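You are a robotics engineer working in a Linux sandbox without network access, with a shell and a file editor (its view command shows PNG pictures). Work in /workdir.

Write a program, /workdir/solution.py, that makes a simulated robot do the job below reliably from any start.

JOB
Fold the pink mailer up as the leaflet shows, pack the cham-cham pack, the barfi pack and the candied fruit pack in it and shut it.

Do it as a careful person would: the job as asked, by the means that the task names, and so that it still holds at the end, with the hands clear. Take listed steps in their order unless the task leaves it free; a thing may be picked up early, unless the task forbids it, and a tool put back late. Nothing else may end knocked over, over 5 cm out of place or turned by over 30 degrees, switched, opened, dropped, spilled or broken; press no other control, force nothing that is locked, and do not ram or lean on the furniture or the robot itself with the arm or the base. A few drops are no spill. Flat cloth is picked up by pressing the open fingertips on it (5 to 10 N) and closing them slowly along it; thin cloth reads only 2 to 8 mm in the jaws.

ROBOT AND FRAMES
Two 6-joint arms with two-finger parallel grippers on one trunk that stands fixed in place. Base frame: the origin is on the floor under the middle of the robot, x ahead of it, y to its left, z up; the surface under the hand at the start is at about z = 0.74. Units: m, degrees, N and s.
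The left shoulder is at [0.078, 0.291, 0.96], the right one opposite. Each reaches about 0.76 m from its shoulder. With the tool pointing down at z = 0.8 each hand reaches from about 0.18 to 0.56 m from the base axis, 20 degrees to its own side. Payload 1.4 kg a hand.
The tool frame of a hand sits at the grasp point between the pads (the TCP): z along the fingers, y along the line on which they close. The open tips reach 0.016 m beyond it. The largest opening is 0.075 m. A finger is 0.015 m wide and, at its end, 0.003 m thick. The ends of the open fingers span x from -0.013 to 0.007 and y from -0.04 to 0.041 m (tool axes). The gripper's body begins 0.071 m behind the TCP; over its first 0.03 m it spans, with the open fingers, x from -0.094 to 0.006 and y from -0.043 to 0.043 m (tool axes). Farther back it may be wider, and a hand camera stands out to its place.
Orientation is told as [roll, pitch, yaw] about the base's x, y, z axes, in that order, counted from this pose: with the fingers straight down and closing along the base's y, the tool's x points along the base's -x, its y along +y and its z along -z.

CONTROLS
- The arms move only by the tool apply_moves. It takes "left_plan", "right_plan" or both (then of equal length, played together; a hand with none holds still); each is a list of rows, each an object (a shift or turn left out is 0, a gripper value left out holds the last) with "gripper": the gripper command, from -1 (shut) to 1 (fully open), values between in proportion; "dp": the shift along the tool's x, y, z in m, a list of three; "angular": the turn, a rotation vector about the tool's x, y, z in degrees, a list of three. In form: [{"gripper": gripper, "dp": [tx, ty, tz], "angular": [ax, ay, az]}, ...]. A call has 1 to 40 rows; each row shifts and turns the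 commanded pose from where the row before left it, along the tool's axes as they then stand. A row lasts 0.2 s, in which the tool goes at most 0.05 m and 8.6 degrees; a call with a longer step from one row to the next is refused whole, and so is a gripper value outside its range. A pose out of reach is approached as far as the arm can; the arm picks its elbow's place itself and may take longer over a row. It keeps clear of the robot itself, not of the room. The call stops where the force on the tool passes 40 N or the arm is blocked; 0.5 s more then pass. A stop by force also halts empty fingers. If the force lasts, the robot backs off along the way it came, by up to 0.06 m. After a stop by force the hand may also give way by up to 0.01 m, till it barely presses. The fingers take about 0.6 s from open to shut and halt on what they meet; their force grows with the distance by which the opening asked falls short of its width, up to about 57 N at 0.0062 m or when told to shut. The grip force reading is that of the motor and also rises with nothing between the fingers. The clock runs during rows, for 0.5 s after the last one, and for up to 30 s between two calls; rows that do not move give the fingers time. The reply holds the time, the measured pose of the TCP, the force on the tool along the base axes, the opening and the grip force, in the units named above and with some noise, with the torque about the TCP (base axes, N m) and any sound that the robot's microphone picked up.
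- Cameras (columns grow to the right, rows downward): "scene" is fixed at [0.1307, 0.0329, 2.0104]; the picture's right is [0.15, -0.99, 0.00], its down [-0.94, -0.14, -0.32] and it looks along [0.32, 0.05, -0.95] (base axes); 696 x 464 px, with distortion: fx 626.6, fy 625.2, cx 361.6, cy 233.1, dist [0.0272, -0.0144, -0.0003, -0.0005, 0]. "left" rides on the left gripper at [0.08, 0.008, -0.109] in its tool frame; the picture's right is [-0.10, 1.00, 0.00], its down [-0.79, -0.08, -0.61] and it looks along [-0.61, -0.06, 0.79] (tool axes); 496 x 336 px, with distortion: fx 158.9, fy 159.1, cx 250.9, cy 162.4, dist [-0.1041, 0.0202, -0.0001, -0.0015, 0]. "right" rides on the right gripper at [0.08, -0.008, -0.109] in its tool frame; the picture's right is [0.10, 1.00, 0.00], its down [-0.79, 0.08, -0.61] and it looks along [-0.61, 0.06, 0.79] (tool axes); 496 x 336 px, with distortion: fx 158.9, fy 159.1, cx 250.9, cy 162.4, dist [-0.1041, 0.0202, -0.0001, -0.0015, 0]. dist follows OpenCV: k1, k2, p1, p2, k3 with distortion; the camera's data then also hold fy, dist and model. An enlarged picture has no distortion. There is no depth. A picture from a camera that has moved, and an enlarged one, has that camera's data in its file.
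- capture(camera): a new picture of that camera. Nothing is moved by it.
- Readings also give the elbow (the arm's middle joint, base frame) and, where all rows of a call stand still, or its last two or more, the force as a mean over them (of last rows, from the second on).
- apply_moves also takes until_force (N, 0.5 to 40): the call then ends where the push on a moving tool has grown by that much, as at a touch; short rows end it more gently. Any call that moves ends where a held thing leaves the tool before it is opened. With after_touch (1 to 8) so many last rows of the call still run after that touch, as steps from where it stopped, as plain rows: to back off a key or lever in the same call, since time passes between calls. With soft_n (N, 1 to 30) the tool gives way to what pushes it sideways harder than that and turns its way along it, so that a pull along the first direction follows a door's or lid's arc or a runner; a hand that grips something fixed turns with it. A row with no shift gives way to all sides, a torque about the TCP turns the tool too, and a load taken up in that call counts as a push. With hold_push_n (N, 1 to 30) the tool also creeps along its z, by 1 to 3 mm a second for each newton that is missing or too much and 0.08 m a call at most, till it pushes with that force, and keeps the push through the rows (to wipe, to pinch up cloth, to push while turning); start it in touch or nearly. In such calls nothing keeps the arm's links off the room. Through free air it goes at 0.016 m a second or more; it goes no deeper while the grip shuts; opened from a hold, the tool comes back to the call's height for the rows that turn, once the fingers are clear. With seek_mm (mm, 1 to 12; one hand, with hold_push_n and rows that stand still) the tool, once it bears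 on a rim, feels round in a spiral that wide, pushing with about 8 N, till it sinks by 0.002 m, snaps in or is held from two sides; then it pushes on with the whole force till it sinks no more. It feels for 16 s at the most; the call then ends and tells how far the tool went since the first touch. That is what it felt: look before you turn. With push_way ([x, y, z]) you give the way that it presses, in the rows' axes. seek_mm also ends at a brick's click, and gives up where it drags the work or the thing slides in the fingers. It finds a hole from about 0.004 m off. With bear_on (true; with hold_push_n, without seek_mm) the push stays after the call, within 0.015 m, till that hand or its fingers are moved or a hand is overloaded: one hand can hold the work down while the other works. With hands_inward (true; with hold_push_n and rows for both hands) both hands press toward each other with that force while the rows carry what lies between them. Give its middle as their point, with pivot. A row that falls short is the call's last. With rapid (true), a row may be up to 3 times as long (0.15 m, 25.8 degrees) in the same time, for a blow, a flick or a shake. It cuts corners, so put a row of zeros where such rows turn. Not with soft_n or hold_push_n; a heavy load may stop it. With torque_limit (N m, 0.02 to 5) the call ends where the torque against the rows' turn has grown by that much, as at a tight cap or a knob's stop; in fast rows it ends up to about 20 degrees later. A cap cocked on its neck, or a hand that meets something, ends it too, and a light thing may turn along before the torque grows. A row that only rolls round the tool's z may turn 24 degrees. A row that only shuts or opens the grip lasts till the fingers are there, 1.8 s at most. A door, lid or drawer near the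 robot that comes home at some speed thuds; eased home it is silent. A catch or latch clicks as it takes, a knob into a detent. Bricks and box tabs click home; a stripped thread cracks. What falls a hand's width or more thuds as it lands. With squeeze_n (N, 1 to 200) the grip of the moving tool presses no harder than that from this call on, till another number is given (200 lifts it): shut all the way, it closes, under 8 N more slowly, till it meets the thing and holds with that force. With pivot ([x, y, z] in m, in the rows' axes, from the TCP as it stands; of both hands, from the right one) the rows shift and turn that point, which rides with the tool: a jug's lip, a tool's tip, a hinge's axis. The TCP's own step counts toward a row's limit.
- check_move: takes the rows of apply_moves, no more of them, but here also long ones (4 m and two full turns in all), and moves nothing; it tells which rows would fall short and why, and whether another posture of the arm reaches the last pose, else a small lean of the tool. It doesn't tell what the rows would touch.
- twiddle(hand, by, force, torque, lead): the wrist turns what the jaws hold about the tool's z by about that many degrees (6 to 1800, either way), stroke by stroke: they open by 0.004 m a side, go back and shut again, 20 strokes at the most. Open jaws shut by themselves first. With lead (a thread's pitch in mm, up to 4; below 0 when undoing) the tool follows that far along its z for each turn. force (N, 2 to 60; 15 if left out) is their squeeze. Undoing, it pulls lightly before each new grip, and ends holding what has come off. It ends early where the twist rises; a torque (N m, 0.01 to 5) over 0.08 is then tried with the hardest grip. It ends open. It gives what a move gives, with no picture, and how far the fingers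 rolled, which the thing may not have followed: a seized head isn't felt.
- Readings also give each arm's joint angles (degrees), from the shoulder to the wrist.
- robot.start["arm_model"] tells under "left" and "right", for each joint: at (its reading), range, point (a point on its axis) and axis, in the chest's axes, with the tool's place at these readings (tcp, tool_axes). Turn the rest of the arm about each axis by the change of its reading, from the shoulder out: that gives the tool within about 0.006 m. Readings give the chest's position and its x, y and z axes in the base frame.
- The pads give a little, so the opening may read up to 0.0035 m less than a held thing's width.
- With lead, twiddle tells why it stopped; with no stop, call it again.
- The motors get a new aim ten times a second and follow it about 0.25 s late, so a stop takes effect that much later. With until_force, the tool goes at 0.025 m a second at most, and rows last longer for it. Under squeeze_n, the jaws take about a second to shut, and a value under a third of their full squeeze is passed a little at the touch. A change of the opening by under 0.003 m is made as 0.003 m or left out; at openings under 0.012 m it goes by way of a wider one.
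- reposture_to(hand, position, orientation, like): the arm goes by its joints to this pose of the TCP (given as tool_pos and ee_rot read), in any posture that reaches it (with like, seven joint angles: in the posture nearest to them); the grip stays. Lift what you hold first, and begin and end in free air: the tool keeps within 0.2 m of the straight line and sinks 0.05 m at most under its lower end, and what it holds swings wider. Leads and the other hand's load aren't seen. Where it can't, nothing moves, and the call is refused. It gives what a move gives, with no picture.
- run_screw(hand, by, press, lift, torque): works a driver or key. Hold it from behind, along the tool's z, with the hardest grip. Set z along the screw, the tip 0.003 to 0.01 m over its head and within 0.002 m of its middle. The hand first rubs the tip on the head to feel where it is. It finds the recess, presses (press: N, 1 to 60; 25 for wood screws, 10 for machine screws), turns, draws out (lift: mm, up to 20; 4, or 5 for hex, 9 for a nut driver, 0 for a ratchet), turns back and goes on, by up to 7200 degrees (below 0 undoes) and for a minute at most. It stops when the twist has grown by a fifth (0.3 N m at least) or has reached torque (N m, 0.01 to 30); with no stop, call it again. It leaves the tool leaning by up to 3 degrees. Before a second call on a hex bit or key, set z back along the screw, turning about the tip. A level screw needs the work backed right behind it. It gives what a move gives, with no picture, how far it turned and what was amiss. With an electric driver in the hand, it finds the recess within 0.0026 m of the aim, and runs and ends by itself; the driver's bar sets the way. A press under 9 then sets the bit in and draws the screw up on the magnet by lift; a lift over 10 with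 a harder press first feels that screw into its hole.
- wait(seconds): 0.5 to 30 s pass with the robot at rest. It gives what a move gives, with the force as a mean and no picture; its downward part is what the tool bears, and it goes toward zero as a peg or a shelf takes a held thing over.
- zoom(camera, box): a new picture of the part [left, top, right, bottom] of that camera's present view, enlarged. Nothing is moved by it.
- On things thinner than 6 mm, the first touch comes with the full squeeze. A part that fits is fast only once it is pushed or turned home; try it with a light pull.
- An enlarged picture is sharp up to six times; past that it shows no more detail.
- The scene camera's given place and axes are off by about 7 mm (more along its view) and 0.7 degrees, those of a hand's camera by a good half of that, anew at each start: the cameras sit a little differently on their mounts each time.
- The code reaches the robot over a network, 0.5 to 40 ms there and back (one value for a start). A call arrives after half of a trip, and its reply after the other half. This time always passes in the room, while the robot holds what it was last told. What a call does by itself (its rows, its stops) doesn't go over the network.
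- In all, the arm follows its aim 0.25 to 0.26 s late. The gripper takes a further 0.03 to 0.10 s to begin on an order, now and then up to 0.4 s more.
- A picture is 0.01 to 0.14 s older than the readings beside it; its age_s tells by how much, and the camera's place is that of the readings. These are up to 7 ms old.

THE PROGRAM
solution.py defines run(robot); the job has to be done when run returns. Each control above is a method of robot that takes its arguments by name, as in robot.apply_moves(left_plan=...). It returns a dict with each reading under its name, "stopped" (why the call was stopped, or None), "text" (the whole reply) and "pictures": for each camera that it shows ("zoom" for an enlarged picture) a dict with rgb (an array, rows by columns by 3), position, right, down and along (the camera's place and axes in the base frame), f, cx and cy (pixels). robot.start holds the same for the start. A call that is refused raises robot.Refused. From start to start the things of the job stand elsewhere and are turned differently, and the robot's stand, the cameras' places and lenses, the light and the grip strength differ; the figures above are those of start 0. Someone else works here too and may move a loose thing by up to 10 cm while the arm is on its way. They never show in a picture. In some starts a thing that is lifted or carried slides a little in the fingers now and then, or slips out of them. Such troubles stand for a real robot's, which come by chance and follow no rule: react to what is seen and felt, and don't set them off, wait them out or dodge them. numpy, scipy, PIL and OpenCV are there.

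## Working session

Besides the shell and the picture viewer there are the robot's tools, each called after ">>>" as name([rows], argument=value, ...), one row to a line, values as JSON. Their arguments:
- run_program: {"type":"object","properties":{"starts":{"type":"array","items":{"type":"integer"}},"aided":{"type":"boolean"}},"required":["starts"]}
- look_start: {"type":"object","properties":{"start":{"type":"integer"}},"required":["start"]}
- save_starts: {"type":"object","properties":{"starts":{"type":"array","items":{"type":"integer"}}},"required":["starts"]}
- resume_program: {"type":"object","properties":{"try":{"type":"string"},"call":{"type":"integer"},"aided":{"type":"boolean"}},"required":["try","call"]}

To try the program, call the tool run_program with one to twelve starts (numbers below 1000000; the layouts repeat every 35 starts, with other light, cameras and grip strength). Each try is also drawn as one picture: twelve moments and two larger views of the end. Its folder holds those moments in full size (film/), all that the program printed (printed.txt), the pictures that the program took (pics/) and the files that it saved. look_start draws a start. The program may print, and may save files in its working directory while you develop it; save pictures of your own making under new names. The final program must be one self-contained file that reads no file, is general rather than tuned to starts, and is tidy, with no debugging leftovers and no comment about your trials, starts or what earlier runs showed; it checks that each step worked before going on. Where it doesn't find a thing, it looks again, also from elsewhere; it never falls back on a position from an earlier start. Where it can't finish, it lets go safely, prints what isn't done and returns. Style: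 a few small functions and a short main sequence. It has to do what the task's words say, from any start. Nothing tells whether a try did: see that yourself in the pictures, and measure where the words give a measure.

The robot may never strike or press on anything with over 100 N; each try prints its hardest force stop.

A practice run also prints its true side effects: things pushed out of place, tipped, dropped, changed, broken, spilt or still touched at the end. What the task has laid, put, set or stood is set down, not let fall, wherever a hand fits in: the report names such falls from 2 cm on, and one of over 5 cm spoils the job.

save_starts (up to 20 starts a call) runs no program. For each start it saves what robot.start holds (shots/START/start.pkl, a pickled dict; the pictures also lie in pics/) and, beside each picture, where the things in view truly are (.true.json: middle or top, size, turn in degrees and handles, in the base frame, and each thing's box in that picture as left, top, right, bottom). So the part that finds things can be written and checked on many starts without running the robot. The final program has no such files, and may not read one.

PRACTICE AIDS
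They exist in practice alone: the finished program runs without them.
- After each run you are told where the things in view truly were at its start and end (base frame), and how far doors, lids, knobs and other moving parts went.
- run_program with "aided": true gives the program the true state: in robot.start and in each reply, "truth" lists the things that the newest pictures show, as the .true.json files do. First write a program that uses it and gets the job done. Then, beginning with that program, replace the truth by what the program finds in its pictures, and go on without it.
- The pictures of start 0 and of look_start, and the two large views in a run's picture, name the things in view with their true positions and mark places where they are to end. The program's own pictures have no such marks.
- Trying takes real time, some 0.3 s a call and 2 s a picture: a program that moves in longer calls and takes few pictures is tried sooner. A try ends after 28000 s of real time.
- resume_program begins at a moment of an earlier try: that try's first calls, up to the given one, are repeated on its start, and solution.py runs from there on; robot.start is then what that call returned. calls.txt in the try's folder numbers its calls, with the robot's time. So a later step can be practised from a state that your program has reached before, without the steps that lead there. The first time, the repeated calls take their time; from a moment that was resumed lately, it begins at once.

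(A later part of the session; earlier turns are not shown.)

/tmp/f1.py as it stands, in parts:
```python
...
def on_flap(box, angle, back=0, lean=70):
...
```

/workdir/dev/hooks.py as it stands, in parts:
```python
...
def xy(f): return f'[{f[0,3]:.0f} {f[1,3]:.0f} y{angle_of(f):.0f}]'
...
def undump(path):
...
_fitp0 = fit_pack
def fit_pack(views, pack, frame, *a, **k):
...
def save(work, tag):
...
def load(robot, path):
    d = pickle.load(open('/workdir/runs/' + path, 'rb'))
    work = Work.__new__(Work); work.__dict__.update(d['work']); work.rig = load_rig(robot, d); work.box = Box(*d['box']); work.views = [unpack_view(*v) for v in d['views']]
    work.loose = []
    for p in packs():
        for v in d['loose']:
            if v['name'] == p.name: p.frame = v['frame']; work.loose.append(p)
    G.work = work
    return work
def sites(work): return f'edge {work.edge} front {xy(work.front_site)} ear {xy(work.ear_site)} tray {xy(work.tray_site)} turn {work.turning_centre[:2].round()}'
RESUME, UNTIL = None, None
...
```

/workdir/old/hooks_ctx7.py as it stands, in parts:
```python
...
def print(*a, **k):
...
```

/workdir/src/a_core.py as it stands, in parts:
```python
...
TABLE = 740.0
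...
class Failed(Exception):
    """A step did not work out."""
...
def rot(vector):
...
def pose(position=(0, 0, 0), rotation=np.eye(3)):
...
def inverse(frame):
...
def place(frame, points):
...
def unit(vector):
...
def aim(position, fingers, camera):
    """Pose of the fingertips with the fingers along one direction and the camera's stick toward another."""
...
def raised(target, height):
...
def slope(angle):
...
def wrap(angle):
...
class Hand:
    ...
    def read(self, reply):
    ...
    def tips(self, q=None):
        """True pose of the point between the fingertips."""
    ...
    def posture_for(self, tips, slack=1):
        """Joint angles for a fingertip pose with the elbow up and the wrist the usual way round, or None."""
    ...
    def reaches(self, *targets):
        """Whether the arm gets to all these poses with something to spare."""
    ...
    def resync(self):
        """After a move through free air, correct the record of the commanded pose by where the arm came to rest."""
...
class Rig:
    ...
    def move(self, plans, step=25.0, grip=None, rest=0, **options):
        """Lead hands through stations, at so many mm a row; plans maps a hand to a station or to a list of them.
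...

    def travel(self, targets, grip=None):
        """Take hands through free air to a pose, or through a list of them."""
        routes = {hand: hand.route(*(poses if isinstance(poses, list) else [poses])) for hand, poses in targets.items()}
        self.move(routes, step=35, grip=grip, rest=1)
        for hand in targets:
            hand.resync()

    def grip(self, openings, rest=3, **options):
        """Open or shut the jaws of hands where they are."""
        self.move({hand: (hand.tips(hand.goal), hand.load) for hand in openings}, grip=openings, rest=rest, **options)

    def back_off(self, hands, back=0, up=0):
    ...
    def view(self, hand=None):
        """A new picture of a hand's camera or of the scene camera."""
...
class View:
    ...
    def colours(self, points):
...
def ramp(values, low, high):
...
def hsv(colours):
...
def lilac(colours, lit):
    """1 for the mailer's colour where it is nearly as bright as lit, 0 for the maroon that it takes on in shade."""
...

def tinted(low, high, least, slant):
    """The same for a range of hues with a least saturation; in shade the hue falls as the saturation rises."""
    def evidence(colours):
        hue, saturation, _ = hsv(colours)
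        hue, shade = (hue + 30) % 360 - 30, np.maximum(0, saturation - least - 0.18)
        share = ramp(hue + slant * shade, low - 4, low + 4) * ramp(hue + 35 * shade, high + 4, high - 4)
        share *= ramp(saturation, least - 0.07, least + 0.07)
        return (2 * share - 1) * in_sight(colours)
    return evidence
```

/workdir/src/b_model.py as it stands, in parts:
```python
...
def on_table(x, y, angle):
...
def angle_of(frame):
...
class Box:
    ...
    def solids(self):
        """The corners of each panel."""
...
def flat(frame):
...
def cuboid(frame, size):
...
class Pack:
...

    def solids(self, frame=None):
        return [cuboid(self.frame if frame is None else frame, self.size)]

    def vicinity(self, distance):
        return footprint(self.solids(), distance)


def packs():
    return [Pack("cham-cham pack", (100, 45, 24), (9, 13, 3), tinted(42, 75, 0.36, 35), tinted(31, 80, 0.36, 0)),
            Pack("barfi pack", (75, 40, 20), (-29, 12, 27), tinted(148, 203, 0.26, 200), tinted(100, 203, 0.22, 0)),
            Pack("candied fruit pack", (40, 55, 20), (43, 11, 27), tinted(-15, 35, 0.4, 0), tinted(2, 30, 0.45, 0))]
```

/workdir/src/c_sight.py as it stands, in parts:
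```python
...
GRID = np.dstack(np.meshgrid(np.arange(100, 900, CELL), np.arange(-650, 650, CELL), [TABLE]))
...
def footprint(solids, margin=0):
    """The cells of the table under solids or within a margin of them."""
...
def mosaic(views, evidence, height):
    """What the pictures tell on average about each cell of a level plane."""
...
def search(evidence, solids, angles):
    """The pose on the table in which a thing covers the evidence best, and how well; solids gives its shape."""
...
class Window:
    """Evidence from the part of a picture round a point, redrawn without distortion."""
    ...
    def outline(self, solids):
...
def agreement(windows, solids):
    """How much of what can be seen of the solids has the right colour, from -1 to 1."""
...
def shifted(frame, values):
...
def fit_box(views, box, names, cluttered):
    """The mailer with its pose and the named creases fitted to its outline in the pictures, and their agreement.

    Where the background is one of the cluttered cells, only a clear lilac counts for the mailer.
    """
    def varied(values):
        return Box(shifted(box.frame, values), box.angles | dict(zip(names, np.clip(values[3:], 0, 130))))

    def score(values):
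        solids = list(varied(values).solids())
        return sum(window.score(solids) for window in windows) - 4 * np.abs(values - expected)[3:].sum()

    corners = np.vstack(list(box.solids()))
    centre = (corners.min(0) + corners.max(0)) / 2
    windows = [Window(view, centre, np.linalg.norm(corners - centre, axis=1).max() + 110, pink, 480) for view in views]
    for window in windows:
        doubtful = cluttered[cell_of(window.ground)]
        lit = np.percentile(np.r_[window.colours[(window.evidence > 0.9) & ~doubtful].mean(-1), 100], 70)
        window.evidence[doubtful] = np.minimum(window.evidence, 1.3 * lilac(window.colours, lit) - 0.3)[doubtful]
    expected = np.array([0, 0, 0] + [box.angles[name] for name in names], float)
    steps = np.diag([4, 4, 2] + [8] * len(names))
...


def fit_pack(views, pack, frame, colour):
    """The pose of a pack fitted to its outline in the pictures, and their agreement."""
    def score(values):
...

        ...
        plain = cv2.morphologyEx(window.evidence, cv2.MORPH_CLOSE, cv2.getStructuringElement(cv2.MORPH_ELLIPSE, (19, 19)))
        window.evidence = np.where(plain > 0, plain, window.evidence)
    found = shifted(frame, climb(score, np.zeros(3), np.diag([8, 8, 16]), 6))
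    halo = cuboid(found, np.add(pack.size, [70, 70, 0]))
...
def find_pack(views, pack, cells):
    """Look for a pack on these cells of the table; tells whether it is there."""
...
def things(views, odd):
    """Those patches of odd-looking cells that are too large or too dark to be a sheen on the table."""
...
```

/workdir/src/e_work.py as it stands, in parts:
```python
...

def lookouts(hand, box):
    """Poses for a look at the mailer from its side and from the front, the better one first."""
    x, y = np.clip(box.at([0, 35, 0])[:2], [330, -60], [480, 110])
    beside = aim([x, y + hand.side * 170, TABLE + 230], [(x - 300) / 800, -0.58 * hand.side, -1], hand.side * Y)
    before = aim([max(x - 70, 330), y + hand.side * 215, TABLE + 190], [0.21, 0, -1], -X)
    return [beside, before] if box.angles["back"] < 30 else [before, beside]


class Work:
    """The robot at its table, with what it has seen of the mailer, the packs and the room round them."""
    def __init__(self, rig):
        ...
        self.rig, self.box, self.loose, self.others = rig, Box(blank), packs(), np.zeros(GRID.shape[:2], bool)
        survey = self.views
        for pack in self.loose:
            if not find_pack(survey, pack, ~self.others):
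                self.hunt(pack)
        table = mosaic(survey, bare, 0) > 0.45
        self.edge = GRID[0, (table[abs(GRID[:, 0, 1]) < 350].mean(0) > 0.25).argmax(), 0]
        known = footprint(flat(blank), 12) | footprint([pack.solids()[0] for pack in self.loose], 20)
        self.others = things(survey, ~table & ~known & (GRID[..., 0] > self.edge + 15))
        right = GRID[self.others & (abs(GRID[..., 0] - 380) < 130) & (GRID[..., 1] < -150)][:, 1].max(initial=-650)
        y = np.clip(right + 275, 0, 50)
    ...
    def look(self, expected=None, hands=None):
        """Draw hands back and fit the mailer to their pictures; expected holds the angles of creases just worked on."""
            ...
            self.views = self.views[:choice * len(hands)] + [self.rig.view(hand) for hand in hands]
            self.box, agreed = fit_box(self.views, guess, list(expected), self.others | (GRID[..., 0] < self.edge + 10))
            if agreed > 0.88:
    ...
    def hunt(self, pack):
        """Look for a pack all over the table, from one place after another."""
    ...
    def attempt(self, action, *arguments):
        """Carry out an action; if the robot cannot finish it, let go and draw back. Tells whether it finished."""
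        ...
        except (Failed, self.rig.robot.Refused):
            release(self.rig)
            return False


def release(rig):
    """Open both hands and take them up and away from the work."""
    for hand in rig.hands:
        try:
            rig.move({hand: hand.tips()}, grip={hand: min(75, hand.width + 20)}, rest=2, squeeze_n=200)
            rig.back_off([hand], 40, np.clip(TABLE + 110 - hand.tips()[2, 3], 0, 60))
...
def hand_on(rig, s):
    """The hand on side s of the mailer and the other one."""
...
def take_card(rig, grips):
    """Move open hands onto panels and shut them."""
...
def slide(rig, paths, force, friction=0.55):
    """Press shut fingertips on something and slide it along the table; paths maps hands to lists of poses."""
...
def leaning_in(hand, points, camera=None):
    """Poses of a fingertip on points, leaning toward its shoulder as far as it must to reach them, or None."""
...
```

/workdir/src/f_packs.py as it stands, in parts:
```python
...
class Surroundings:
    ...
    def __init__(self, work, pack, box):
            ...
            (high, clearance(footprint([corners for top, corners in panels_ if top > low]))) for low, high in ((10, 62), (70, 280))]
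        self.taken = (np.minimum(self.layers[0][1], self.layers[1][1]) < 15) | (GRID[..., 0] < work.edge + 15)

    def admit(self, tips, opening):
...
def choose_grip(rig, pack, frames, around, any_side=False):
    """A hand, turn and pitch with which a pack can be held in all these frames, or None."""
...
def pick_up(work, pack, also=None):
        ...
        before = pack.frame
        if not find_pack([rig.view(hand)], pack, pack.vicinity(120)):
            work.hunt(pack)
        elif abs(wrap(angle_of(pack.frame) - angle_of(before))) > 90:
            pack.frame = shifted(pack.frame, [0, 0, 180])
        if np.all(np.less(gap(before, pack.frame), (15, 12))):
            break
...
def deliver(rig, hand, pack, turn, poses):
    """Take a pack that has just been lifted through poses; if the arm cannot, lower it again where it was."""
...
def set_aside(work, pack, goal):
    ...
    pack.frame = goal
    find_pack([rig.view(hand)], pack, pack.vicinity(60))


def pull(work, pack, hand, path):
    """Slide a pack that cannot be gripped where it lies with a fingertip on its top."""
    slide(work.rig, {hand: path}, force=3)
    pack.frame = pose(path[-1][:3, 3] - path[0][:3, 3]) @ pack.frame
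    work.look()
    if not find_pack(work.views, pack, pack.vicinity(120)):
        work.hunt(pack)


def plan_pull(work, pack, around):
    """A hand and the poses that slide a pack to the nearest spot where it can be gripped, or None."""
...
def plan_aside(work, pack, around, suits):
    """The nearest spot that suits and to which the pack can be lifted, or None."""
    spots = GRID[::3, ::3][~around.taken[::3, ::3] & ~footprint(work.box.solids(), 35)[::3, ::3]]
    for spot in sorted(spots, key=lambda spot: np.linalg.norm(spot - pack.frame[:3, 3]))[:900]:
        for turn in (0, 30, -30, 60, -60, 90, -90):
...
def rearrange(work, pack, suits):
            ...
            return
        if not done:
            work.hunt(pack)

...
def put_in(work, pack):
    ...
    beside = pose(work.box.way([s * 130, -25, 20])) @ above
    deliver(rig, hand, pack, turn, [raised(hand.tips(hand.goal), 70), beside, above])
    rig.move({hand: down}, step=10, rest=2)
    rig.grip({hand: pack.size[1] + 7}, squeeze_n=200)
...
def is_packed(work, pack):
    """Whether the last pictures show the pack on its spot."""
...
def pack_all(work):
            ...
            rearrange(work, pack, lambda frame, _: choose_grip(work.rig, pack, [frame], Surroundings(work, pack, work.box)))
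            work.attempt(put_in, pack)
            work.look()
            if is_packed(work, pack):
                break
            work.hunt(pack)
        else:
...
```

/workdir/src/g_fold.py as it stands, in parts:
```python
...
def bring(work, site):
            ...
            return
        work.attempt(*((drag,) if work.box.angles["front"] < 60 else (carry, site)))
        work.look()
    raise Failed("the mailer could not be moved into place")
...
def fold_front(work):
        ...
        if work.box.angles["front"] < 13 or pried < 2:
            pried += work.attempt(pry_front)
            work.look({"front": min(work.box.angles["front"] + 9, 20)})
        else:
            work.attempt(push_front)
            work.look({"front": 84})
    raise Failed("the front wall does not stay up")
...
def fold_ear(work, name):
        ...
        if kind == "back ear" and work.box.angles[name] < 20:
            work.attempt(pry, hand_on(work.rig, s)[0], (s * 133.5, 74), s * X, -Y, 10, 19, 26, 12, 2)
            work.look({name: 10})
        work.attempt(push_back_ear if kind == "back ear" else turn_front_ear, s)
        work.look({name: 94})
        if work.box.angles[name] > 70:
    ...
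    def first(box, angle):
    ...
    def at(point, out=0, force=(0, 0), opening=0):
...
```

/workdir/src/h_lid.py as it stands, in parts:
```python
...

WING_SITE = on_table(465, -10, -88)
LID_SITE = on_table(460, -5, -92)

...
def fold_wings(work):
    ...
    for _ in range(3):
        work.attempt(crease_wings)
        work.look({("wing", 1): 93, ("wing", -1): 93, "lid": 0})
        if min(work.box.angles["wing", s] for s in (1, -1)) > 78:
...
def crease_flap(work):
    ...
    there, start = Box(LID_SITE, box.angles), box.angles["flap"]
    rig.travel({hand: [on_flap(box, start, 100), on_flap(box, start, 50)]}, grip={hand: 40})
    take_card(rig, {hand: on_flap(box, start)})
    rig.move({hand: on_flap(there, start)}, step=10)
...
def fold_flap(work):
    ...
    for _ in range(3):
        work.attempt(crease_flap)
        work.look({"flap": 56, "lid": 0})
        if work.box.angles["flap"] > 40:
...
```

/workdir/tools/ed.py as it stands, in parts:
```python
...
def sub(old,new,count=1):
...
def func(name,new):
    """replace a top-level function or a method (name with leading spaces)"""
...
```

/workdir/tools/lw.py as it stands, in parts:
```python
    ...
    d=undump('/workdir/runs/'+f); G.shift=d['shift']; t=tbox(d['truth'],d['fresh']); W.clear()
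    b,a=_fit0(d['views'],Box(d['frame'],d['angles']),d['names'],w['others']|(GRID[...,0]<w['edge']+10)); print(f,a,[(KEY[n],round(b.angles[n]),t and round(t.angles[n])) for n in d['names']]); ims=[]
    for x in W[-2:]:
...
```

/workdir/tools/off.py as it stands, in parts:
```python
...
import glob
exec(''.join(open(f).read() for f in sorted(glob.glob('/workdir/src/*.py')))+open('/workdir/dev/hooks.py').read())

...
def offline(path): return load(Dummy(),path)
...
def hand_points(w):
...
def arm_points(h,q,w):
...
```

View /tmp/a.png

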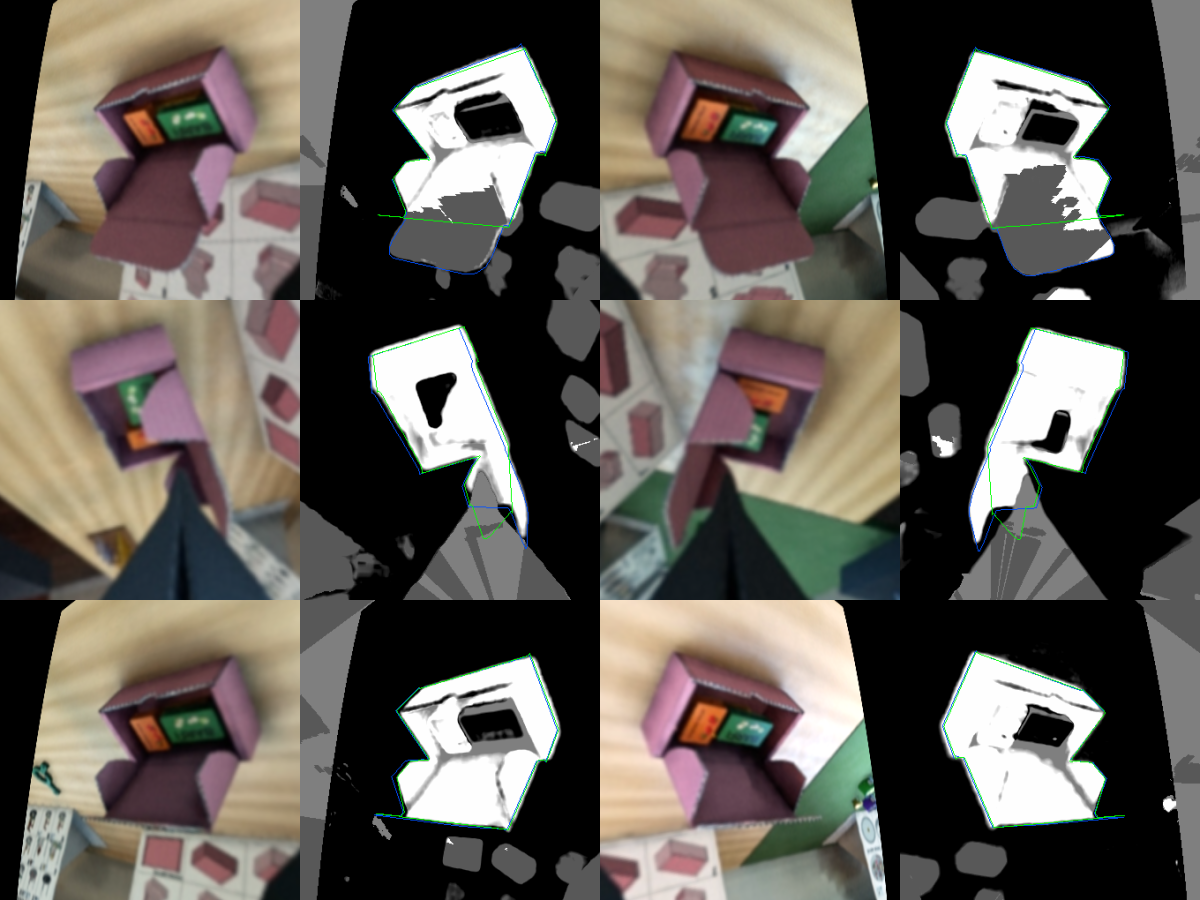

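```bash
cd /workdir; ls shots | wc -l; ls shots/0 shots/0/pics | head; cat > /tmp/p1.py <<'EOF'
exec(open('/workdir/tools/off.py').read())
w=offline('068_start19/ck_fold_flap.pkl')
for h in w.rig.hands: h.offsets*=0; h.base=np.eye(4)
print(w.rig.right.points)
for s in range(35):
    f=glob.glob(f'/workdir/shots/{s}/**/*scene*.true.json',recursive=True)
    d=json.load(open(f[0])); d=d if isinstance(d,list) else d.get('things',d)
    out=f'{s:2d}'
    for t in d:
        if t['name']=='pink mailer': out+=f" M{np.round(np.array(t['centre'][:2])*1000).astype(int).tolist()}y{t['yaw']:.0f}"
    for p in packs():
        t=[t for t in d if t['name']==p.name]
        if not t: out+=' '+p.name[:4]+' unseen'; continue
        t=t[0]; c=np.array(t['centre'])*1000; r=min(np.hypot(c[0]-78,c[1]-k*291) for k in(1,-1))
        out+=f" | {p.name[:4]} {c[0]:.0f} {c[1]:.0f} y{t['yaw']%180:.0f} r{r:.0f}"+('*' if r>600 else '')
    print(out)
EOF
python3 /tmp/p1.py
```

```text
35
shots/0:
pics
start.pkl

shots/0/pics:
000_left.json
000_left.png
000_left.true.json
000_right.json
000_right.png
[[  59.9 -300.   919.1]
 [  76.7 -310.8  960. ]
 [  95.1 -322.7 1223.1]
 [ 305.9 -458.7 1248.9]
 [ 339.6 -480.4 1175.3]
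 [ 306.5 -459.3 1139.6]]
 0 M[466, 49]y37 | cham 556 -168 y93 r494 | barf 458 370 y144 r388 | cand 713 17 y96 r692*
 1 M[416, 39]y130 | cham 424 -270 y155 r347 | barf 391 291 y14 r313 | cand 472 -183 y164 r409
 2 M[372, 53]y-72 | cham 293 -192 y110 r237 | barf 355 402 y1 r298 | cand 560 -109 y30 r515
 3 M[412, -28]y165 | cham 324 -349 y20 r253 | barf 337 260 y59 r261 | cand 549 -364 y98 r477
 4 M[413, -38]y-68 | cham 364 -327 y31 r288 | barf 533 194 y72 r465 | cand 507 -348 y49 r433
 5 M[369, 21]y-51 | cham 406 -297 y11 r328 | barf 303 250 y72 r229 | cand 604 -270 y104 r526
 6 M[404, 12]y-19 | cham 400 -165 y75 r346 | barf 414 311 y53 r337 | cand 603 -171 y109 r539
 7 M[303, -181]y-62 | cham 280 -388 y30 r224 | barf 349 210 y77 r283 | cand 522 -270 y168 r444
 8 M[393, 37]y-99 | cham 387 -262 y61 r310 | barf 347 296 y15 r269 | cand 492 -250 y55 r416
 9 M[311, 17]y-95 | cham 348 -258 y74 r272 | barf 443 320 y158 r366 | cand 458 -296 y144 r380
10 M[372, 64]y-31 | cham 639 -111 y3 r589 | barf 320 310 y58 r243 | cand 416 -185 y93 r354
11 M[293, -1]y-103 | cham 256 -298 y102 r178 | barf 338 273 y150 r261 | cand 515 -169 y149 r454
12 M[488, -122]y18 | cham 504 -290 y154 r426 | barf 345 262 y79 r269 | cand 636 -359 y51 r562
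13 M[423, 55]y-125 | cham 435 -224 y95 r363 | barf 468 427 y20 r413 | cand 665 -216 y4 r592
14 M[353, -29]y-119 | cham 534 -403 y40 r470 | barf 514 119 y83 r469 | cand 532 -289 y51 r454
15 M[332, 29]y-91 | cham 276 -361 y178 r210 | barf 478 180 y169 r415 | cand 392 -288 y170 r314
16 M[450, 61]y-96 | cham 597 -257 y171 r520 | barf 478 408 y24 r417 | cand 415 -243 y76 r340
17 M[362, -3]y-67 | cham 399 -304 y8 r321 | barf 297 319 y78 r221 | cand 529 -223 y13 r456
18 M[440, -31]y-71 | cham 493 -274 y170 r415 | barf 422 214 y179 r353 | cand 451 -352 y160 r378
19 M[476, 55]y-90 | cham 571 -272 y71 r493 | barf 612 261 y3 r535 | cand 652 -146 y18 r592
20 M[378, -52]y-81 | cham 566 -274 y134 r488 | barf 313 268 y28 r236 | cand 433 -327 y174 r357
21 M[431, -67]y-34 | cham 359 -327 y122 r283 | barf 429 283 y152 r351 | cand 682 -204 y81 r610*
22 M[406, -29]y-66 | cham 472 -317 y97 r395 | barf 420 261 y81 r343 | cand 394 -246 y13 r319
23 M[450, -16]y-95 | cham 445 -319 y170 r368 | barf 511 223 y143 r438 | cand 589 -284 y78 r511
24 M[416, 73]y-63 | cham 354 -204 y6 r289 | barf 386 373 y32 r319 | cand 519 -200 y117 r450
25 M[411, 9]y-35 | cham 383 -252 y140 r307 | barf 393 290 y166 r315 | cand 633 -203 y176 r562
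26 M[427, 51]y-114 | cham 306 -306 y167 r228 | barf 304 294 y7 r226 | cand 445 -208 y83 r376
27 M[518, 27]y71 | cham 423 -301 y31 r345 | barf 430 266 y34 r353 | cand 730 -209 y23 r657*
28 M[334, 119]y-89 | cham 278 -136 y107 r253 | barf 305 382 y35 r245 | cand 468 -174 y145 r407
29 M[465, 40]y55 | cham 664 -225 y119 r590 | barf 551 389 y25 r483 | cand 495 -209 y36 r425
30 M[394, 64]y-109 | cham 582 -192 y62 r514 | barf 462 340 y22 r387 | cand 446 -171 y67 r387
31 M[444, 133]y-84 | cham 395 -177 y145 r337 | barf 357 395 y11 r298 | cand 612 -38 y61 r591
32 M[354, 92]y-123 | cham 287 -172 y105 r241 | barf 260 274 y50 r183 | cand 430 -271 y99 r353
33 M[346, 85]y-101 | cham 343 -217 y90 r275 | barf 448 362 y27 r377 | cand 637 -118 y2 r585
34 M[412, -18]y-97 | cham 368 -308 y14 r290 | barf 470 261 y16 r393 | cand 538 -327 y36 r461
```

```bash
cd /workdir; cat > /tmp/p2.py <<'EOF'
exec(open('/workdir/tools/off.py').read())
w=offline('068_start19/ck_fold_flap.pkl')
for h in w.rig.hands: h.offsets*=0; h.base=np.eye(4)
h=w.rig.right
import pickle
st=pickle.load(open('/workdir/shots/0/start.pkl','rb')); print(st['arm_model']['right']['range'])
def maxr(pitch,off,z=9,lim=22,roll=0):
    best=0
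    for r in range(480,800,5):
        R=rot((180+off)*Z)
        T=pose([78+r,-291,TABLE+z],R@rot(roll*X)@aim(Z,-Z-slope(pitch)*X,X)[:3,:3])
        q=h.posture_for(T)
        if q is not None and q[2]>lim and abs(q[3])<84 and abs(q[5])<114: best=r
    return best
for pitch in (12,22,32,40,45,50):
    P,t=hand_points(60); T=aim([0,0,9],-Z-slope(pitch)*X,X); zz=place(T,P)[:,2]
    print(pitch,[maxr(pitch,o) for o in (0,20,45,70,90)],'raised40',[maxr(pitch,o,49) for o in (0,45)],'camera z',zz[t=='camera'].min().round())
for pitch in (30,45,60,70,80):
    out=[]
    for cam in (Y,-Y,Y+0.4*Z,-Y+0.4*Z):
        best=0
        for r in range(480,850,5):
            T=aim([78+r,-291,TABLE+6],-Z+slope(pitch)*X,cam); q=h.posture_for(T)
            if q is not None and q[2]>22 and abs(q[3])<84 and abs(q[5])<114: best=r; P,t=arm_points(h,q,0); low=(P[(t!='tip')&(t!='finger'),2].min()-TABLE).round()
        out.append((best,low))
    print('side',pitch,out)
EOF
python3 /tmp/p2.py
```

```text
[[-148.0, 173.0], [-88.0, 118.0], [0.0, 0.0], [2.0, 175.0], [-88.0, 88.0], [2.0, 178.0], [-118.0, 118.0]]
12 [520, 520, 520, 515, 510] raised40 [515, 515] camera z 107.0
22 [570, 565, 550, 530, 510] raised40 [565, 545] camera z 84.0
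32 [610, 605, 580, 545, 505] raised40 [610, 580] camera z 58.0
40 [645, 640, 605, 550, 500] raised40 [640, 600] camera z 37.0
45 [665, 655, 620, 555, 495] raised40 [665, 615] camera z 23.0
50 [680, 675, 635, 560, 485] raised40 [680, 630] camera z 9.0
side 30 [(640, np.float64(47.0)), (640, np.float64(47.0)), (650, np.float64(38.0)), (645, np.float64(38.0))]
side 45 [(695, np.float64(29.0)), (690, np.float64(29.0)), (700, np.float64(11.0)), (700, np.float64(11.0))]
side 60 [(730, np.float64(9.0)), (725, np.float64(9.0)), (735, np.float64(-17.0)), (730, np.float64(-17.0))]
side 70 [(740, np.float64(-7.0)), (735, np.float64(-7.0)), (740, np.float64(-36.0)), (740, np.float64(-36.0))]
side 80 [(735, np.float64(-22.0)), (735, np.float64(-22.0)), (735, np.float64(-54.0)), (735, np.float64(-54.0))]
```

```bash
cd /workdir; cat > tools/pw.py <<'EOF'
# pw.py files...: windows of pack fits with evidence
exec(open('/workdir/tools/off.py').read())
import sys
from PIL import Image
rows=[]
for f in sys.argv[1:]:
    d=undump('/workdir/runs/'+f); p=[p for p in packs() if p.name==d['name']][0]
    col=p.shaded if d['frame'][2,3]>TABLE+1 else p.colour
    fr,a=_fitp0(d['views'],p,d['frame'],col); ims=[]; out=''
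    for v in d['views'][:3]:
        x=Window(v,d['frame'][:3,3],100,col,200); m=x.outline(p.solids(fr))
        ev=np.ascontiguousarray(np.uint8(np.dstack([127+127*x.evidence]*3))); cv2.drawContours(ev,cv2.findContours(m,cv2.RETR_LIST,cv2.CHAIN_APPROX_NONE)[0],-1,(0,255,0),1)
        ims+=[np.uint8(np.clip(x.colours,0,255)),ev]
        c=x.colours[(m>0)&(x.evidence>0.3)]
        if len(c)>20: out+=f' {v.name} hsv{np.round(np.median(hsv(c[None]),(1,2))*[1,100,100])} v90 {np.percentile(hsv(c[None])[2],90):.2f}'
    while len(ims)<6: ims.append(ims[0]*0)
    rows.append(np.hstack(ims)); print(f,round(float(a),2),xy(fr),out)
Image.fromarray(np.vstack(rows)).save('/tmp/a.png')
EOF
python3 tools/pw.py 068_start10/pack_262.pkl 068_start0/pack_350.pkl 068_start27/pack_326.pkl 068_start27/pack_405.pkl 068_start27/pack_039.pkl 068_start0/pack_300.pkl
```

```text
068_start10/pack_262.pkl 0.09 [412 15 y88]  scene hsv[48. 65. 81.] v90 0.86 right hsv[45. 54. 85.] v90 0.96
068_start0/pack_350.pkl 0.84 [347 -6 y-2]  right hsv[353.  46.  30.] v90 0.39
068_start27/pack_326.pkl -0.07 [729 -210 y132]  left hsv[23. 61. 57.] v90 0.70
068_start27/pack_405.pkl 0.84 [291 153 y6]  scene hsv[20. 51. 11.] v90 0.17 left hsv[18. 69.  7.] v90 0.09 right hsv[350.  58.   7.] v90 0.08
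068_start27/pack_039.pkl 0.7 [727 -212 y50]  left hsv[23. 61. 53.] v90 0.66
068_start0/pack_300.pkl 0.9 [682 -160 y11]  right hsv[21. 70. 61.] v90 0.74
```

View /tmp/a.png

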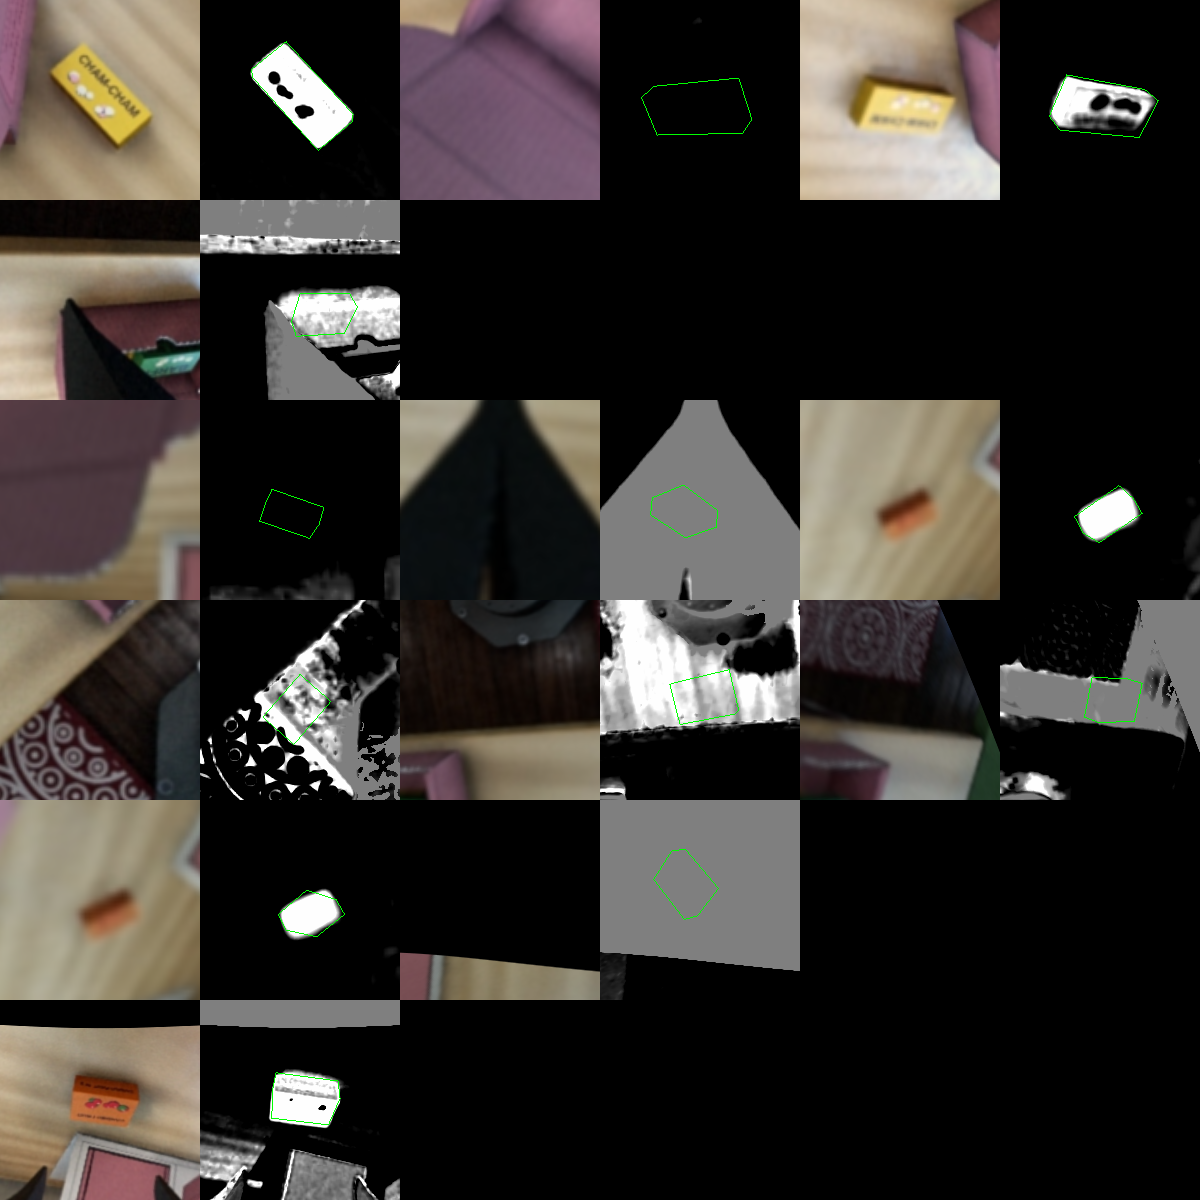

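```bash
cd /workdir; cat > /tmp/e.py <<'EOF'
exec(open('/workdir/tools/ed.py').read())
func('    travel','''
    def travel(self, targets, grip=None):
        """Take hands through free air to a pose, or through a list of them; the jaws open at once but close halfway."""
        plans = {}
        for hand, poses in targets.items():
            route, opening = hand.route(*(poses if isinstance(poses, list) else [poses])), (grip or {}).get(hand, hand.opening)
            plans[hand] = [(target, (), opening if i > 1 else max(opening, hand.opening)) for i, target in enumerate(route)]
        self.move(plans, step=35, grip={hand: plan[0][2] for hand, plan in plans.items()}, rest=1)
        for hand in targets:
            hand.resync()
''')
sub('''def tinted(low, high, least, slant):
    """The same for a range of hues with a least saturation; in shade the hue falls as the saturation rises."""
    def evidence(colours):
        hue, saturation, _ = hsv(colours)''','''def tinted(low, high, least, slant, dimmest=0.1):
    """The same for a range of hues with a least saturation and value; in shade the hue falls as the saturation rises."""
    def evidence(colours):
        hue, saturation, value = hsv(colours)''')
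sub('''        share *= ramp(saturation, least - 0.07, least + 0.07)
''','''        share *= ramp(saturation, least - 0.07, least + 0.07) * ramp(value, dimmest - 0.05, dimmest + 0.05)
''')
sub('tinted(42, 75, 0.36, 35)','tinted(42, 75, 0.36, 35, 0.18)')
sub('tinted(-15, 35, 0.4, 0)','tinted(2, 35, 0.4, 0, 0.18)')
sub('''    def vicinity(self, distance):
        return footprint(self.solids(), distance)
''','')
sub('''    def solids(self, frame=None):
        return [cuboid(self.frame if frame is None else frame, self.size)]

''','''    def solids(self, frame=None):
        return [cuboid(self.frame if frame is None else frame, self.size)]
''')
sub('''def fit_pack(views, pack, frame, colour):
    """The pose of a pack fitted to its outline in the pictures, and their agreement."""''','''def fit_pack(views, pack, frame, colour, cover=()):
    """The pose of a pack fitted to its outline in the pictures, and their agreement; the solids in cover may hide it."""''')
sub('''        window.evidence = np.where(plain > 0, plain, window.evidence)
''','''        window.evidence = np.where(plain > 0, plain, window.evidence * (1 - window.outline(cover)))
''')
func('find_pack','')
sub('''    Where the background is one of the cluttered cells, only a clear lilac counts for the mailer.
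''','''    Where the background is one of the cluttered cells, only a clear lilac counts in full, and maroon counts only
    once the mailer has shaded sides.
''')
sub('''        window.evidence[doubtful] = np.minimum(window.evidence, 1.3 * lilac(window.colours, lit) - 0.3)[doubtful]
''','''        most = np.interp(lilac(window.colours, lit), [0, 1], [0.5 if box.angles["back"] > 60 else -0.3, 1])
        window.evidence[doubtful] = np.minimum(window.evidence, most)[doubtful]
''')
func('lookouts','''
def lookouts(hand, box):
    """Poses for a look at the mailer from its side and from the front, the better one first."""
    upright = box.angles["back"] > 30
    x, y = np.clip(box.at([0, 35, 0])[:2], [330, -60], [480, 110])
    beside = aim([x, y + hand.side * 170, TABLE + 230 + 70 * upright], [(x - 300) / 800, -0.58 * hand.side, -1], hand.side * Y)
    before = aim([max(x - 70, 330), y + hand.side * 215, TABLE + 190], [0.21, 0, -1], -X)
    return [before, beside] if upright else [beside, before]
''')
sub('''        survey = self.views
        for pack in self.loose:
            if not find_pack(survey, pack, ~self.others):
                self.hunt(pack)
        table = mosaic(survey, bare, 0) > 0.45
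        self.edge = GRID[0, (table[abs(GRID[:, 0, 1]) < 350].mean(0) > 0.25).argmax(), 0]
        known = footprint(flat(blank), 12) | footprint([pack.solids()[0] for pack in self.loose], 20)
        self.others = things(survey, ~table & ~known & (GRID[..., 0] > self.edge + 15))
''','''        table = mosaic(self.views, bare, 0) > 0.45
        self.brink = GRID[..., 0] <= GRID[0, (table[abs(GRID[:, 0, 1]) < 350].mean(0) > 0.25).argmax(), 0] + 10
        for pack in self.loose:
            self.locate(pack, self.views)
        known = footprint(flat(blank), 12) | footprint([pack.solids()[0] for pack in self.loose], 20)
        self.others = things(self.views, ~table & ~known & ~self.brink)
''')
sub('self.others | (GRID[..., 0] < self.edge + 10))','self.others | self.brink)')
sub('(GRID[..., 0] < work.edge + 15)','work.brink',0)
func('    hunt','''
    def find(self, pack, views, reach=None):
        """Search pictures for a pack, on the whole table or within reach of its last place; tells whether it is there."""
        cells = footprint(pack.solids(), reach) if reach else ~(self.others & (abs(GRID[..., 1]) > 450))
        evidence = np.where(cells & ~self.brink, mosaic(views, pack.colour, pack.size[2] * 0.7), -1)
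        cover = list(self.box.solids()) if self.box.angles["back"] > 30 else []
        frame, agreed = fit_pack(views, pack, search(evidence, pack.solids, range(0, 180, 12))[0], pack.colour, cover)
        if agreed > 0.4:
            turned = pack.frame is not None and abs(wrap(angle_of(frame) - angle_of(pack.frame))) > 90
            pack.frame = shifted(frame, [0, 0, 180 * turned])
        return agreed > 0.4

    def locate(self, pack, views, reach=None):
        """Find a pack in these pictures, or else look for it all over the table from one place after another."""
        places, more = [(330, 250, 0), (400, 330, 25), (330, 200, -25), (290, 380, 0)], []
        while not (self.find(pack, more) if more else views and self.find(pack, views, reach)):
            if not places:
                raise Failed(f"the {pack.name} is nowhere to be seen")
            x, y, turn = places.pop(0)
            self.rig.travel({h: aim([x, h.side * y, TABLE + 200], -Z, rot(h.side * turn * Z) @ -X) for h in self.rig.hands})
            more += [self.rig.view(), *map(self.rig.view, self.rig.hands)]
''')
sub('''            release(self.rig)
            return False
''','''            release(self.rig)
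            return False

    def perform(self, expected, action, *arguments):
        """Attempt an action and look at the outcome; expected holds the angles that it should leave."""
        done = self.attempt(action, *arguments)
        self.look(expected if done else {name: self.box.angles[name] for name in expected})
        return done
''')
sub('''        if not find_pack([rig.view(hand)], pack, pack.vicinity(120)):
            work.hunt(pack)
        elif abs(wrap(angle_of(pack.frame) - angle_of(before))) > 90:
            pack.frame = shifted(pack.frame, [0, 0, 180])
''','''        work.locate(pack, [rig.view(hand)], 120)
''')
sub('''    find_pack([rig.view(hand)], pack, pack.vicinity(60))''','''    work.find(pack, [rig.view(hand)], 60)''')
func('pull','''
def pull(work, pack, hand, path):
    """Draw a pack that cannot be gripped where it lies nearer, with the fingertips hooked over its far edge."""
    slide(work.rig, {hand: path}, force=2)
    pack.frame = pose(path[-1][:3, 3] - path[0][:3, 3]) @ pack.frame
    work.look()
    work.locate(pack, work.views + [work.rig.view()], 120)
''')
func('plan_pull','''
def hooking(hand, pack, way, around):
    """Poses that draw a pack along a way from behind its far edge, or from as near to that as the hand reaches."""
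    far = 1 / np.max(np.abs(unit(way) @ pack.frame[:3, :3]) / np.divide(pack.size, 2))
    for beyond in (14, 8, 2, -10):
        start = place(pack.frame, (pack.size[2] - 11) * Z) - (far + beyond) * unit(way)
        for camera in (-X, hand.side * Y, -hand.side * Y):
            path = leaning_in(hand, [start + share * (way + beyond * unit(way)) for share in (0, 0.5, 1)], camera)
            if path and all(around.admit(tips, 0) and place(tips, [87, 0, -136])[2] > TABLE + 45 for tips in path):
                return path


def plan_pull(work, pack, around):
    """A hand and the poses that draw a pack about toward its shoulder to a spot where it can be gripped, or None."""
    blocked = work.others | footprint(work.box.solids()) | (around.layers[1][1] == 0) | work.brink
    blocked &= ~footprint(pack.solids(), 5)
    for turn in (0, 15, -15, 30, -30, 45, -45, 60, -60):
        for hand in work.rig.hands[::1 if pack.frame[1, 3] > 0 else -1]:
            for length in range(60, 180, 20):
                way = length * rot(turn * Z) @ unit((hand.points[0] - pack.frame[:3, 3]) * [1, 1, 0])
                goals = [pose(share * way) @ pack.frame for share in (0.7, 1)]
                if (footprint([np.vstack(pack.solids() + pack.solids(goals[1]))]) & blocked).any():
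                    break
                if all(choose_grip(work.rig, pack, [goal], around, True) for goal in goals):
                    if path := hooking(hand, pack, way, around):
                        return hand, path
                    break
''')
sub('''    """The nearest spot that suits and to which the pack can be lifted, or None."""
''','''    """A spot near by and in easy reach that suits and to which the pack can be lifted, or None."""
    def effort(spot):
        stretch = min(np.linalg.norm((spot - hand.points[0])[:2]) for hand in work.rig.hands)
        return np.linalg.norm(spot - pack.frame[:3, 3]) + 2 * max(0, stretch - 500)

''')
sub('sorted(spots, key=lambda spot: np.linalg.norm(spot - pack.frame[:3, 3]))[:900]','sorted(spots, key=effort)[:900]')
sub('''        if not done:
            work.hunt(pack)''','''        if not done:
            work.locate(pack, [])''')
sub('''    deliver(rig, hand, pack, turn, [raised(hand.tips(hand.goal), 70), beside, above])
''','''    route = [raised(hand.tips(hand.goal), 70)]
    if place(inverse(frame), pack.frame[:3, 3])[1] > 70:
        route.append(pose(work.box.at([s * 215, 70, 100]), route[0][:3, :3]))
    deliver(rig, hand, pack, turn, route + [beside, above])
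''')
sub('''            work.attempt(put_in, pack)
            work.look()
            if is_packed(work, pack):
                break
            work.hunt(pack)''','''            work.perform({}, put_in, pack)
            if is_packed(work, pack):
                break
            work.locate(pack, [])''')
sub('''        work.attempt(*((drag,) if work.box.angles["front"] < 60 else (carry, site)))
        work.look()''','''        work.perform({}, *((drag,) if work.box.angles["front"] < 60 else (carry, site)))''')
sub('''            pried += work.attempt(pry_front)
            work.look({"front": min(work.box.angles["front"] + 9, 20)})
        else:
            work.attempt(push_front)
            work.look({"front": 84})''','''            pried += work.perform({"front": min(work.box.angles["front"] + 9, 20)}, pry_front)
        else:
            work.perform({"front": 84}, push_front)''')
sub('''            work.attempt(pry, hand_on(work.rig, s)[0], (s * 133.5, 74), s * X, -Y, 10, 19, 26, 12, 2)
            work.look({name: 10})
        work.attempt(push_back_ear if kind == "back ear" else turn_front_ear, s)
        work.look({name: 94})''','''            work.perform({name: 10}, pry, hand_on(work.rig, s)[0], (s * 133.5, 74), s * X, -Y, 10, 19, 26, 12, 2)
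        work.perform({name: 94}, push_back_ear if kind == "back ear" else turn_front_ear, s)''')
sub('''        work.attempt(crease_wings)
        work.look({("wing", 1): 93, ("wing", -1): 93, "lid": 0})''','''        work.perform({("wing", 1): 93, ("wing", -1): 93, "lid": 0}, crease_wings)''')
sub('''        work.attempt(crease_flap)
        work.look({"flap": 56, "lid": 0})''','''        work.perform({"flap": 56, "lid": 0}, crease_flap)''')
sub('''    rig.travel({hand: [on_flap(box, start, 100), on_flap(box, start, 50)]}, grip={hand: 40})''',
'''    rig.travel({hand: pose(box.way(15 * X)) @ on_flap(box, start + 8, 45)}, grip={hand: 44})''')
sub('''    take_card(rig, {hand: on_flap(box, start)})''','''    take_card(rig, {hand: [on_flap(box, start + 4, 35), on_flap(box, start)]})''')
sub('LID_SITE = on_table(460, -5, -92)','LID_SITE = on_table(465, -5, -90)')
sub('WING_SITE = on_table(465, -10, -88)','WING_SITE = on_table(465, -5, -90)')
EOF
python3 /tmp/e.py
sed -i "s/f'edge {work.edge} front/f'edge {GRID[0,work.brink[0],0].max()-10} front/" dev/hooks.py
python3 - <<'EOF'
s=open('/workdir/dev/hooks.py').read()
s=s.replace("    work.loose = []\n","    work.loose = []\n    if 'edge' in d['work']: work.brink = GRID[..., 0] <= work.edge + 10\n")
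open('/workdir/dev/hooks.py','w').write(s)
for f in('tools/lw.py','tools/c2.py'):
    s=open(f).read(); s=s.replace("(GRID[...,0]<w['edge']+10)","(w['brink'] if 'brink' in w else GRID[...,0]<w['edge']+10)"); open(f,'w').write(s)
EOF
cat tools/c2.py; grep -n "leaning_in" -A8 src/e_work.py | head -14; grep -n "reaches" -A8 src/a_core.py | head -12
```

```text
exec(open('/workdir/tools/off.py').read())
import sys
E=[]
for run in sorted(glob.glob('/workdir/runs/'+sys.argv[1])):
    cks=sorted(glob.glob(run+'/ck_*.pkl'))
    if not cks: continue
    w=pickle.load(open(cks[0],'rb'))['work']; cl=w['others']|(w['brink'] if 'brink' in w else GRID[...,0]<w['edge']+10); out=''
    for f in sorted(glob.glob(run+'/look_*.pkl')):
        d=undump(f); G.shift=d['shift']; t=tbox(d['truth'],d['fresh'])
        if t is None: continue
        b,a=_fit0(d['views'],Box(d['frame'],d['angles']),d['names'],cl); e=diff(b.frame,t.frame); E.append(e)
        if d['names'] or a<.85 or abs(e).max()>5: out+=f" #{f[-7:-4]} {a:.2f} "+(str(e) if abs(e).max()>4 else '')+' '.join(f'{KEY[n]}{b.angles[n]:.0f}/{t.angles[n]:.0f}' for n in d['names'])
    print(run[14:],out)
print(np.abs(E).mean(0).round(2).tolist(),np.std(E,0).round(2).tolist())
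151:def leaning_in(hand, points, camera=None):
152-    """Poses of a fingertip on points, leaning toward its shoulder as far as it must to reach them, or None."""
153-    inward = unit((points[0] - hand.points[0]) * [1, 1, 0])
154-    for tilt in range(14, 40 if camera is None else 60, 5):
155-        path = [lowest(aim(point, slope(tilt) * inward - Z, -X if camera is None else camera)) for point in points]
156-        if hand.reaches(path[0], path[len(path) // 2], path[-1], over(path[0], 70)):
157-            return path
163:    def reaches(self, *targets):
164-        """Whether the arm gets to all these poses with something to spare."""
165-        for target in targets:
166-            far = np.linalg.norm(place(target, [-44, 0, -185]) - self.points[1]) > 590
167-            q = None if far else self.posture_for(target)
168-            if q is None or q[2] < 28 or abs(q[3]) > 80 or abs(q[5]) > 108:
169-                return False
170-        return True
171-
```

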